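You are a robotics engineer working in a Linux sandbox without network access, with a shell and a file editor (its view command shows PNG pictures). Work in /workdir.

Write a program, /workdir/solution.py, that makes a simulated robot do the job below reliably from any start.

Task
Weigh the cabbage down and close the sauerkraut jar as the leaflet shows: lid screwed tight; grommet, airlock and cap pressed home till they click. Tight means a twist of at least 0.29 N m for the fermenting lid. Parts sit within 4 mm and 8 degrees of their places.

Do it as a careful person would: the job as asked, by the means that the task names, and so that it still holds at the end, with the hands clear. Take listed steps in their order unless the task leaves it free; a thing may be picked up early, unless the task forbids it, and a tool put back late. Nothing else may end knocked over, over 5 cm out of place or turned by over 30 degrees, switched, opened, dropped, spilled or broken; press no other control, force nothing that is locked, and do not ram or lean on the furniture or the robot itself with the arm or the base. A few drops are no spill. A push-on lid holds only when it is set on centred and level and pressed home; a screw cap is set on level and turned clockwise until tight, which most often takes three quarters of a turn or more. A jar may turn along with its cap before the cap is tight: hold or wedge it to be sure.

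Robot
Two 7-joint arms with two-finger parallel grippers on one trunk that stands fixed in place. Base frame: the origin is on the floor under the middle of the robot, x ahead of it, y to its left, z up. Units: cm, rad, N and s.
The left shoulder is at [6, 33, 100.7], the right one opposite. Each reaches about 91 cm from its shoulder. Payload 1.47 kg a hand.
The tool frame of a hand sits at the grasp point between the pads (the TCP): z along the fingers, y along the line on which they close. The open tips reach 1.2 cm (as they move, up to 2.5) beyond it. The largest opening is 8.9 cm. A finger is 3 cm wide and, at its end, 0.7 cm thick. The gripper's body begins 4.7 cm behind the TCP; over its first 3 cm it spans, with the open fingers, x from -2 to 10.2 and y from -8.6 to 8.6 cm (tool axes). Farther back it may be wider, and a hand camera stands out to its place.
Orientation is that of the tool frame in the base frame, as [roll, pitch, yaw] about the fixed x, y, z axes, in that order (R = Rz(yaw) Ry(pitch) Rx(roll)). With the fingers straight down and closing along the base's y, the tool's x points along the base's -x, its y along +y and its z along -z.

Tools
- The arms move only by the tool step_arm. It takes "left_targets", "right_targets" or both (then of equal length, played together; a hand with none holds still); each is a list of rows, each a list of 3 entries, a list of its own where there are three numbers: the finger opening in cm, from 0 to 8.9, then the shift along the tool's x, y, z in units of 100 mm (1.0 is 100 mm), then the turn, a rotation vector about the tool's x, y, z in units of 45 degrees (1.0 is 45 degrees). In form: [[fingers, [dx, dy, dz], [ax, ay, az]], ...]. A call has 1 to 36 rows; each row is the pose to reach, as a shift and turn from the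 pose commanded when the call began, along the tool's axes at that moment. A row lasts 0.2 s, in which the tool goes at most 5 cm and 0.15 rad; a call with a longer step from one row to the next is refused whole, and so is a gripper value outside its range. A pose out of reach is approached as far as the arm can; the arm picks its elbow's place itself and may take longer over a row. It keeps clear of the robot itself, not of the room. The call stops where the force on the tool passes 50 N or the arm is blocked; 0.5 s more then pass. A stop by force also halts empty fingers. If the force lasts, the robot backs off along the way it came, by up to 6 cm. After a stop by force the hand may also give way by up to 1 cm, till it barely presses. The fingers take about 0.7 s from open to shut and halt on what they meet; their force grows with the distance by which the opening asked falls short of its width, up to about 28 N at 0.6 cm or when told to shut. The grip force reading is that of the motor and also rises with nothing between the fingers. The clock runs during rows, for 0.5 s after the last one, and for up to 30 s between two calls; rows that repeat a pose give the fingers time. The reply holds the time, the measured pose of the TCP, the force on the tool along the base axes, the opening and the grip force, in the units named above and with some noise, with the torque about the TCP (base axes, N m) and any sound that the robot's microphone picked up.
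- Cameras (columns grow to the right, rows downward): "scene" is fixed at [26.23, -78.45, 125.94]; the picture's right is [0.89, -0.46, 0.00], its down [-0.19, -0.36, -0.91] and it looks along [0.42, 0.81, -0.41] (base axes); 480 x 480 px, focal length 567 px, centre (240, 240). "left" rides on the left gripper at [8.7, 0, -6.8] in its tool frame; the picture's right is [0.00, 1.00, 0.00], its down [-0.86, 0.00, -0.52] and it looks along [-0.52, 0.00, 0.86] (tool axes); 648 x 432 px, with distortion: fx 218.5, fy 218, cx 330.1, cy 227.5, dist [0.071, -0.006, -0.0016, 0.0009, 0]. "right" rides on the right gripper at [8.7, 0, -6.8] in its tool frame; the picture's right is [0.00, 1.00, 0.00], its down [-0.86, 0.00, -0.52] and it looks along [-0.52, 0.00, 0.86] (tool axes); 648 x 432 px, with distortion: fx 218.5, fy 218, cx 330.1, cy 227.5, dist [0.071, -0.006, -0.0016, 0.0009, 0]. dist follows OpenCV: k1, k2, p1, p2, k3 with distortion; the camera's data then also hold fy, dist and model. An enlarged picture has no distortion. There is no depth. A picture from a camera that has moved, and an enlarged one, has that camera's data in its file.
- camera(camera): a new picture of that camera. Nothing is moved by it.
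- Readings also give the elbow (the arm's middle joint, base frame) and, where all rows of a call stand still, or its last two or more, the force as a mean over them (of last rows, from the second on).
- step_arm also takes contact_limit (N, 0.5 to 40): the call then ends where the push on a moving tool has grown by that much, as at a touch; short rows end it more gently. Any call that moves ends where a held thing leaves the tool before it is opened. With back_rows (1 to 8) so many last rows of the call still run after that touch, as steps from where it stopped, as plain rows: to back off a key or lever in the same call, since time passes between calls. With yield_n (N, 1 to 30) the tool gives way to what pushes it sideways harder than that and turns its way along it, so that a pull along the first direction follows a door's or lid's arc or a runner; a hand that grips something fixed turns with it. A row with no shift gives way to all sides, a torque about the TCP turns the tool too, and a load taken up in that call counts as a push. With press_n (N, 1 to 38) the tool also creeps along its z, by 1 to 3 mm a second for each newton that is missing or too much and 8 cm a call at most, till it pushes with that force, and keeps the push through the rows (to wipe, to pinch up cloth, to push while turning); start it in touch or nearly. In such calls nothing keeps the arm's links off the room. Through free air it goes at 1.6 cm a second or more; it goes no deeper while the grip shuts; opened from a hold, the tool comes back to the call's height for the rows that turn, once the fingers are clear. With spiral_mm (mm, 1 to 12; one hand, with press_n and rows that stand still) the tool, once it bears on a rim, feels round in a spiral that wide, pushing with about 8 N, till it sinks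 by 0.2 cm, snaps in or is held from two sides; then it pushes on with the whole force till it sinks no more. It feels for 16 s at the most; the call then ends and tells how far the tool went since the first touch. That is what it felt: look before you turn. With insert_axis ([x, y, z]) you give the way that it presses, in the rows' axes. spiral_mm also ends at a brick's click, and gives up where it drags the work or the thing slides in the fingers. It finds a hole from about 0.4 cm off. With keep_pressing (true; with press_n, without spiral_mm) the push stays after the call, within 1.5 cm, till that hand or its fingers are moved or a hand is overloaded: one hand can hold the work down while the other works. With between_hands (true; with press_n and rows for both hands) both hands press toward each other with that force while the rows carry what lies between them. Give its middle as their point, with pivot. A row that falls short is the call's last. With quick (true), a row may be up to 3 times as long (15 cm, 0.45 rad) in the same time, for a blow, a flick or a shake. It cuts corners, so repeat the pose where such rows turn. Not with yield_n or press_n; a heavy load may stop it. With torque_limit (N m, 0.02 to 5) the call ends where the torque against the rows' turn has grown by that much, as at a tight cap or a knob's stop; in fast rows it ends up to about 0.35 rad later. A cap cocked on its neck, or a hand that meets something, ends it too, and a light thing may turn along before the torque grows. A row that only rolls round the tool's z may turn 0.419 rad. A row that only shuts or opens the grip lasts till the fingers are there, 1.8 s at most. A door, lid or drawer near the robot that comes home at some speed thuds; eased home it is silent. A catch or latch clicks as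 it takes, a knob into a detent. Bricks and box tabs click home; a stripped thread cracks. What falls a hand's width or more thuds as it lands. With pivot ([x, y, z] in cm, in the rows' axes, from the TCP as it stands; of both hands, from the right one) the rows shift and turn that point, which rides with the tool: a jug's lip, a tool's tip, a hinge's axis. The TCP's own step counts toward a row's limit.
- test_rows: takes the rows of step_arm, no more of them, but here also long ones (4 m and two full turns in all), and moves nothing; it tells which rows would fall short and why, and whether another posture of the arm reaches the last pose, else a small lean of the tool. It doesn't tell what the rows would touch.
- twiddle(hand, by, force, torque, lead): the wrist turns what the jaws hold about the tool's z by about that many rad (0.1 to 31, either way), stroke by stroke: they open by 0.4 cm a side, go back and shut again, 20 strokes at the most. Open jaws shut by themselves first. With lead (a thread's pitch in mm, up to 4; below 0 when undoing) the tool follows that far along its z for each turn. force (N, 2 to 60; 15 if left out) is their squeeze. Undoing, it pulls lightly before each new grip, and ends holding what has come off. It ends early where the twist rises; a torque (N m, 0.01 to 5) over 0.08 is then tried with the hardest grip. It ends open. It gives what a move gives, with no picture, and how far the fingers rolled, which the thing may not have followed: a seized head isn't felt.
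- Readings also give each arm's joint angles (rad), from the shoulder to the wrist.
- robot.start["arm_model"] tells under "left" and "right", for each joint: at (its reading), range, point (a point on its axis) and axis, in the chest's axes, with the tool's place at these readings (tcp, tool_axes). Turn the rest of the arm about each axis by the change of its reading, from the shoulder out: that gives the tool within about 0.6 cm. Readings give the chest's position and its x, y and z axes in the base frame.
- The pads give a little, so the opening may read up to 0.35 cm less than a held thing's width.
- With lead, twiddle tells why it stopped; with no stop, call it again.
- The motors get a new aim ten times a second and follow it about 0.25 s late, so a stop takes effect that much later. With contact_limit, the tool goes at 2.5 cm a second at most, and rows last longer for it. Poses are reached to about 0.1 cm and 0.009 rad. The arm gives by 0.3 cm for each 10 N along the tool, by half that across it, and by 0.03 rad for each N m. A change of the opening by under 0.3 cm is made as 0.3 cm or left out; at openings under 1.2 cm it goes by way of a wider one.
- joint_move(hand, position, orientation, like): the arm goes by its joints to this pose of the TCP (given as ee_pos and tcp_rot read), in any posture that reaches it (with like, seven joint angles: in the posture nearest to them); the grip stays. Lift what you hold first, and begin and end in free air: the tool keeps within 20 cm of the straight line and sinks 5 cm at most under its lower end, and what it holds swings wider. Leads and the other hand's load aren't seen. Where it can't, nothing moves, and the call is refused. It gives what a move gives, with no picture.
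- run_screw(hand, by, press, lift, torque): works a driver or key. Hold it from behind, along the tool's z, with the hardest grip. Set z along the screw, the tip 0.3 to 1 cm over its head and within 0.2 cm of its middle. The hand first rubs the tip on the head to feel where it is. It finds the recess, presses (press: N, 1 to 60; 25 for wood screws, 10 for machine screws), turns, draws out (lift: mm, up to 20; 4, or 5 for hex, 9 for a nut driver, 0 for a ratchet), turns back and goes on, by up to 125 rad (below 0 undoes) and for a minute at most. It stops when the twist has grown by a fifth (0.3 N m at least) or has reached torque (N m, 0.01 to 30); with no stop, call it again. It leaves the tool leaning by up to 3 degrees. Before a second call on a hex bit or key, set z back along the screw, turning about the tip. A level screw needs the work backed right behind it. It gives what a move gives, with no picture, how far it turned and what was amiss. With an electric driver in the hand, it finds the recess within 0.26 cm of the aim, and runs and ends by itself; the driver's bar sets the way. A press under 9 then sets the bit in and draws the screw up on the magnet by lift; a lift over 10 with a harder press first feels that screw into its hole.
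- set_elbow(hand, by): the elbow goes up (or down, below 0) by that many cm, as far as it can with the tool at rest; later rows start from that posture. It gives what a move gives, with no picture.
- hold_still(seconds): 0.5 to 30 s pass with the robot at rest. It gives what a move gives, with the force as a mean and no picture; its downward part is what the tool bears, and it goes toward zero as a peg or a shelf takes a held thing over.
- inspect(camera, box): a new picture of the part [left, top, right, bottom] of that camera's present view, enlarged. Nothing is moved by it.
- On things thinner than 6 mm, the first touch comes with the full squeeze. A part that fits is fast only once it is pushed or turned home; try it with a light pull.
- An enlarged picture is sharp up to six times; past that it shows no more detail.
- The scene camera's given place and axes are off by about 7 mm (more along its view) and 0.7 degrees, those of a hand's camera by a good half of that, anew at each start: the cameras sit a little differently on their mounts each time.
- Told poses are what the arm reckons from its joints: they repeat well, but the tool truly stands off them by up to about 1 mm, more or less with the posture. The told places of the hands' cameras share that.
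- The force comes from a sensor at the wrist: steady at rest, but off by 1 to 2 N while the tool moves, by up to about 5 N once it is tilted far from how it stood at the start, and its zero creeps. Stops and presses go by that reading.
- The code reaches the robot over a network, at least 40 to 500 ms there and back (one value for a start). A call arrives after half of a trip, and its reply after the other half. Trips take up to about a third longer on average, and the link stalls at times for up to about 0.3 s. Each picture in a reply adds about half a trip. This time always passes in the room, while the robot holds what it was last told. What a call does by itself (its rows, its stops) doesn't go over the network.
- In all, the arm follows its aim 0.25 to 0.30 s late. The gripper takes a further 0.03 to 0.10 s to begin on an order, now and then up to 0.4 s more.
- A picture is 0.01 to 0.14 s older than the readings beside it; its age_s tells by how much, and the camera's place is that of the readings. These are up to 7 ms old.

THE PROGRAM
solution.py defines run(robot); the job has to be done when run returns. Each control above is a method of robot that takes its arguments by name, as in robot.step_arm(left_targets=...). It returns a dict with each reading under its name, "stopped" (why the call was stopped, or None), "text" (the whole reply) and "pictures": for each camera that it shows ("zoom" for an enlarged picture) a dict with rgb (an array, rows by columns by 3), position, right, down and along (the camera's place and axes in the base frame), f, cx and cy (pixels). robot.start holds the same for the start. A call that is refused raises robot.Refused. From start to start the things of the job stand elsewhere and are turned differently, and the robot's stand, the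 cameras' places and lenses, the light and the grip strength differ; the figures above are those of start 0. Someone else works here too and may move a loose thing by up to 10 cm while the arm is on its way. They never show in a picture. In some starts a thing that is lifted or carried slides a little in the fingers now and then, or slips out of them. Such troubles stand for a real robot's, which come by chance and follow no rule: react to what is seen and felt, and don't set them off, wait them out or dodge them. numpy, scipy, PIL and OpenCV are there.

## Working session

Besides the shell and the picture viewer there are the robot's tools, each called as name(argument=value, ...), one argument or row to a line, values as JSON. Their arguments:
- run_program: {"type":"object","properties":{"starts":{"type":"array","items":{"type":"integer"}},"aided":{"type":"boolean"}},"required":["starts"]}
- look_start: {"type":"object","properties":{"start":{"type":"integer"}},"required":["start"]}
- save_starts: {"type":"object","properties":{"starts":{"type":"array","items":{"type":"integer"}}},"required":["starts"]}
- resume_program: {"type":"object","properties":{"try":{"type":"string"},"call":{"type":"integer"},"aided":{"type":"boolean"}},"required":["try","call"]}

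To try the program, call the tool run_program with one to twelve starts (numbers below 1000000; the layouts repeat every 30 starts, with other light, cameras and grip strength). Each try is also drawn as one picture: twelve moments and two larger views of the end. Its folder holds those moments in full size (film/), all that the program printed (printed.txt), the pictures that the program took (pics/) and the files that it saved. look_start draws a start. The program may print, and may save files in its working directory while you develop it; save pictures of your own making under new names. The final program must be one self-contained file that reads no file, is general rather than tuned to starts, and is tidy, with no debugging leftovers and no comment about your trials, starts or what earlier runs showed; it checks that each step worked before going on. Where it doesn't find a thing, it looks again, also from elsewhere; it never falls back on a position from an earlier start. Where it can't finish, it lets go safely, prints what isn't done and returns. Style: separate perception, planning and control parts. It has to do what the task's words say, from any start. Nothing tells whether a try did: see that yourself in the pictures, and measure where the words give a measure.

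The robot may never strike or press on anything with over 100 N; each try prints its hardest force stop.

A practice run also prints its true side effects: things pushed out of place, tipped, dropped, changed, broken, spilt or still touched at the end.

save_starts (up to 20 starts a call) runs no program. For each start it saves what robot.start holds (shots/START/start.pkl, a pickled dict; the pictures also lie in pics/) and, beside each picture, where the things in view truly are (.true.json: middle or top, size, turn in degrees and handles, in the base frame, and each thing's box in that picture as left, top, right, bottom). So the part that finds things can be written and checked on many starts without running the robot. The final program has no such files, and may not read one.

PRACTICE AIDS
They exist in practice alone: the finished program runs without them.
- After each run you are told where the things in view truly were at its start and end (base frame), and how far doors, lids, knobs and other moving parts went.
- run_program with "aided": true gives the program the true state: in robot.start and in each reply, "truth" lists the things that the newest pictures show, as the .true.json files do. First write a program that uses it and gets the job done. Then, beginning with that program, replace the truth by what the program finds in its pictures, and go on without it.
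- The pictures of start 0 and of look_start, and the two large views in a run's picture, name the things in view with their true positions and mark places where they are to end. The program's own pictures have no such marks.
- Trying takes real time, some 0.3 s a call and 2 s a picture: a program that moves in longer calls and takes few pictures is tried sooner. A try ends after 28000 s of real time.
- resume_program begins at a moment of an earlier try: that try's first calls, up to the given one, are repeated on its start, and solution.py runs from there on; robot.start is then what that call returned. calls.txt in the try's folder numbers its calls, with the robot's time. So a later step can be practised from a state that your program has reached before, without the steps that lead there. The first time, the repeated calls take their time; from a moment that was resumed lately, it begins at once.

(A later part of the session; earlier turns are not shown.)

View /workdir/tmp/m27.png

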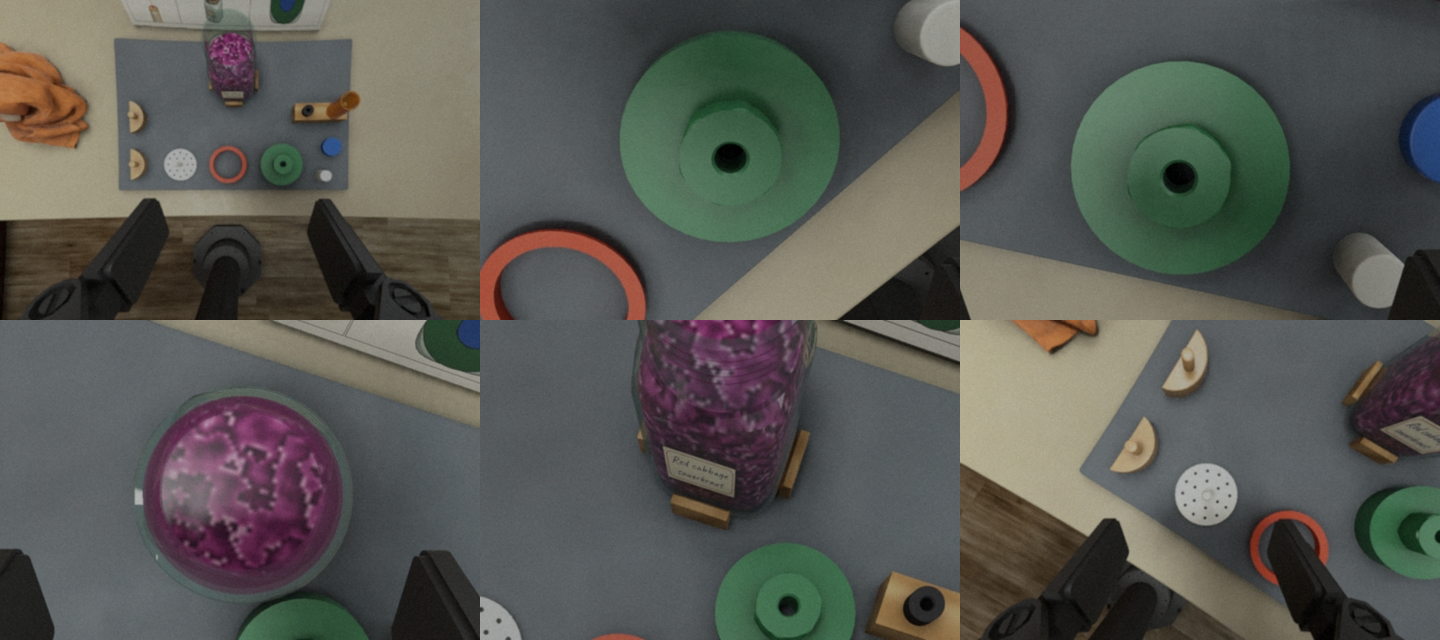

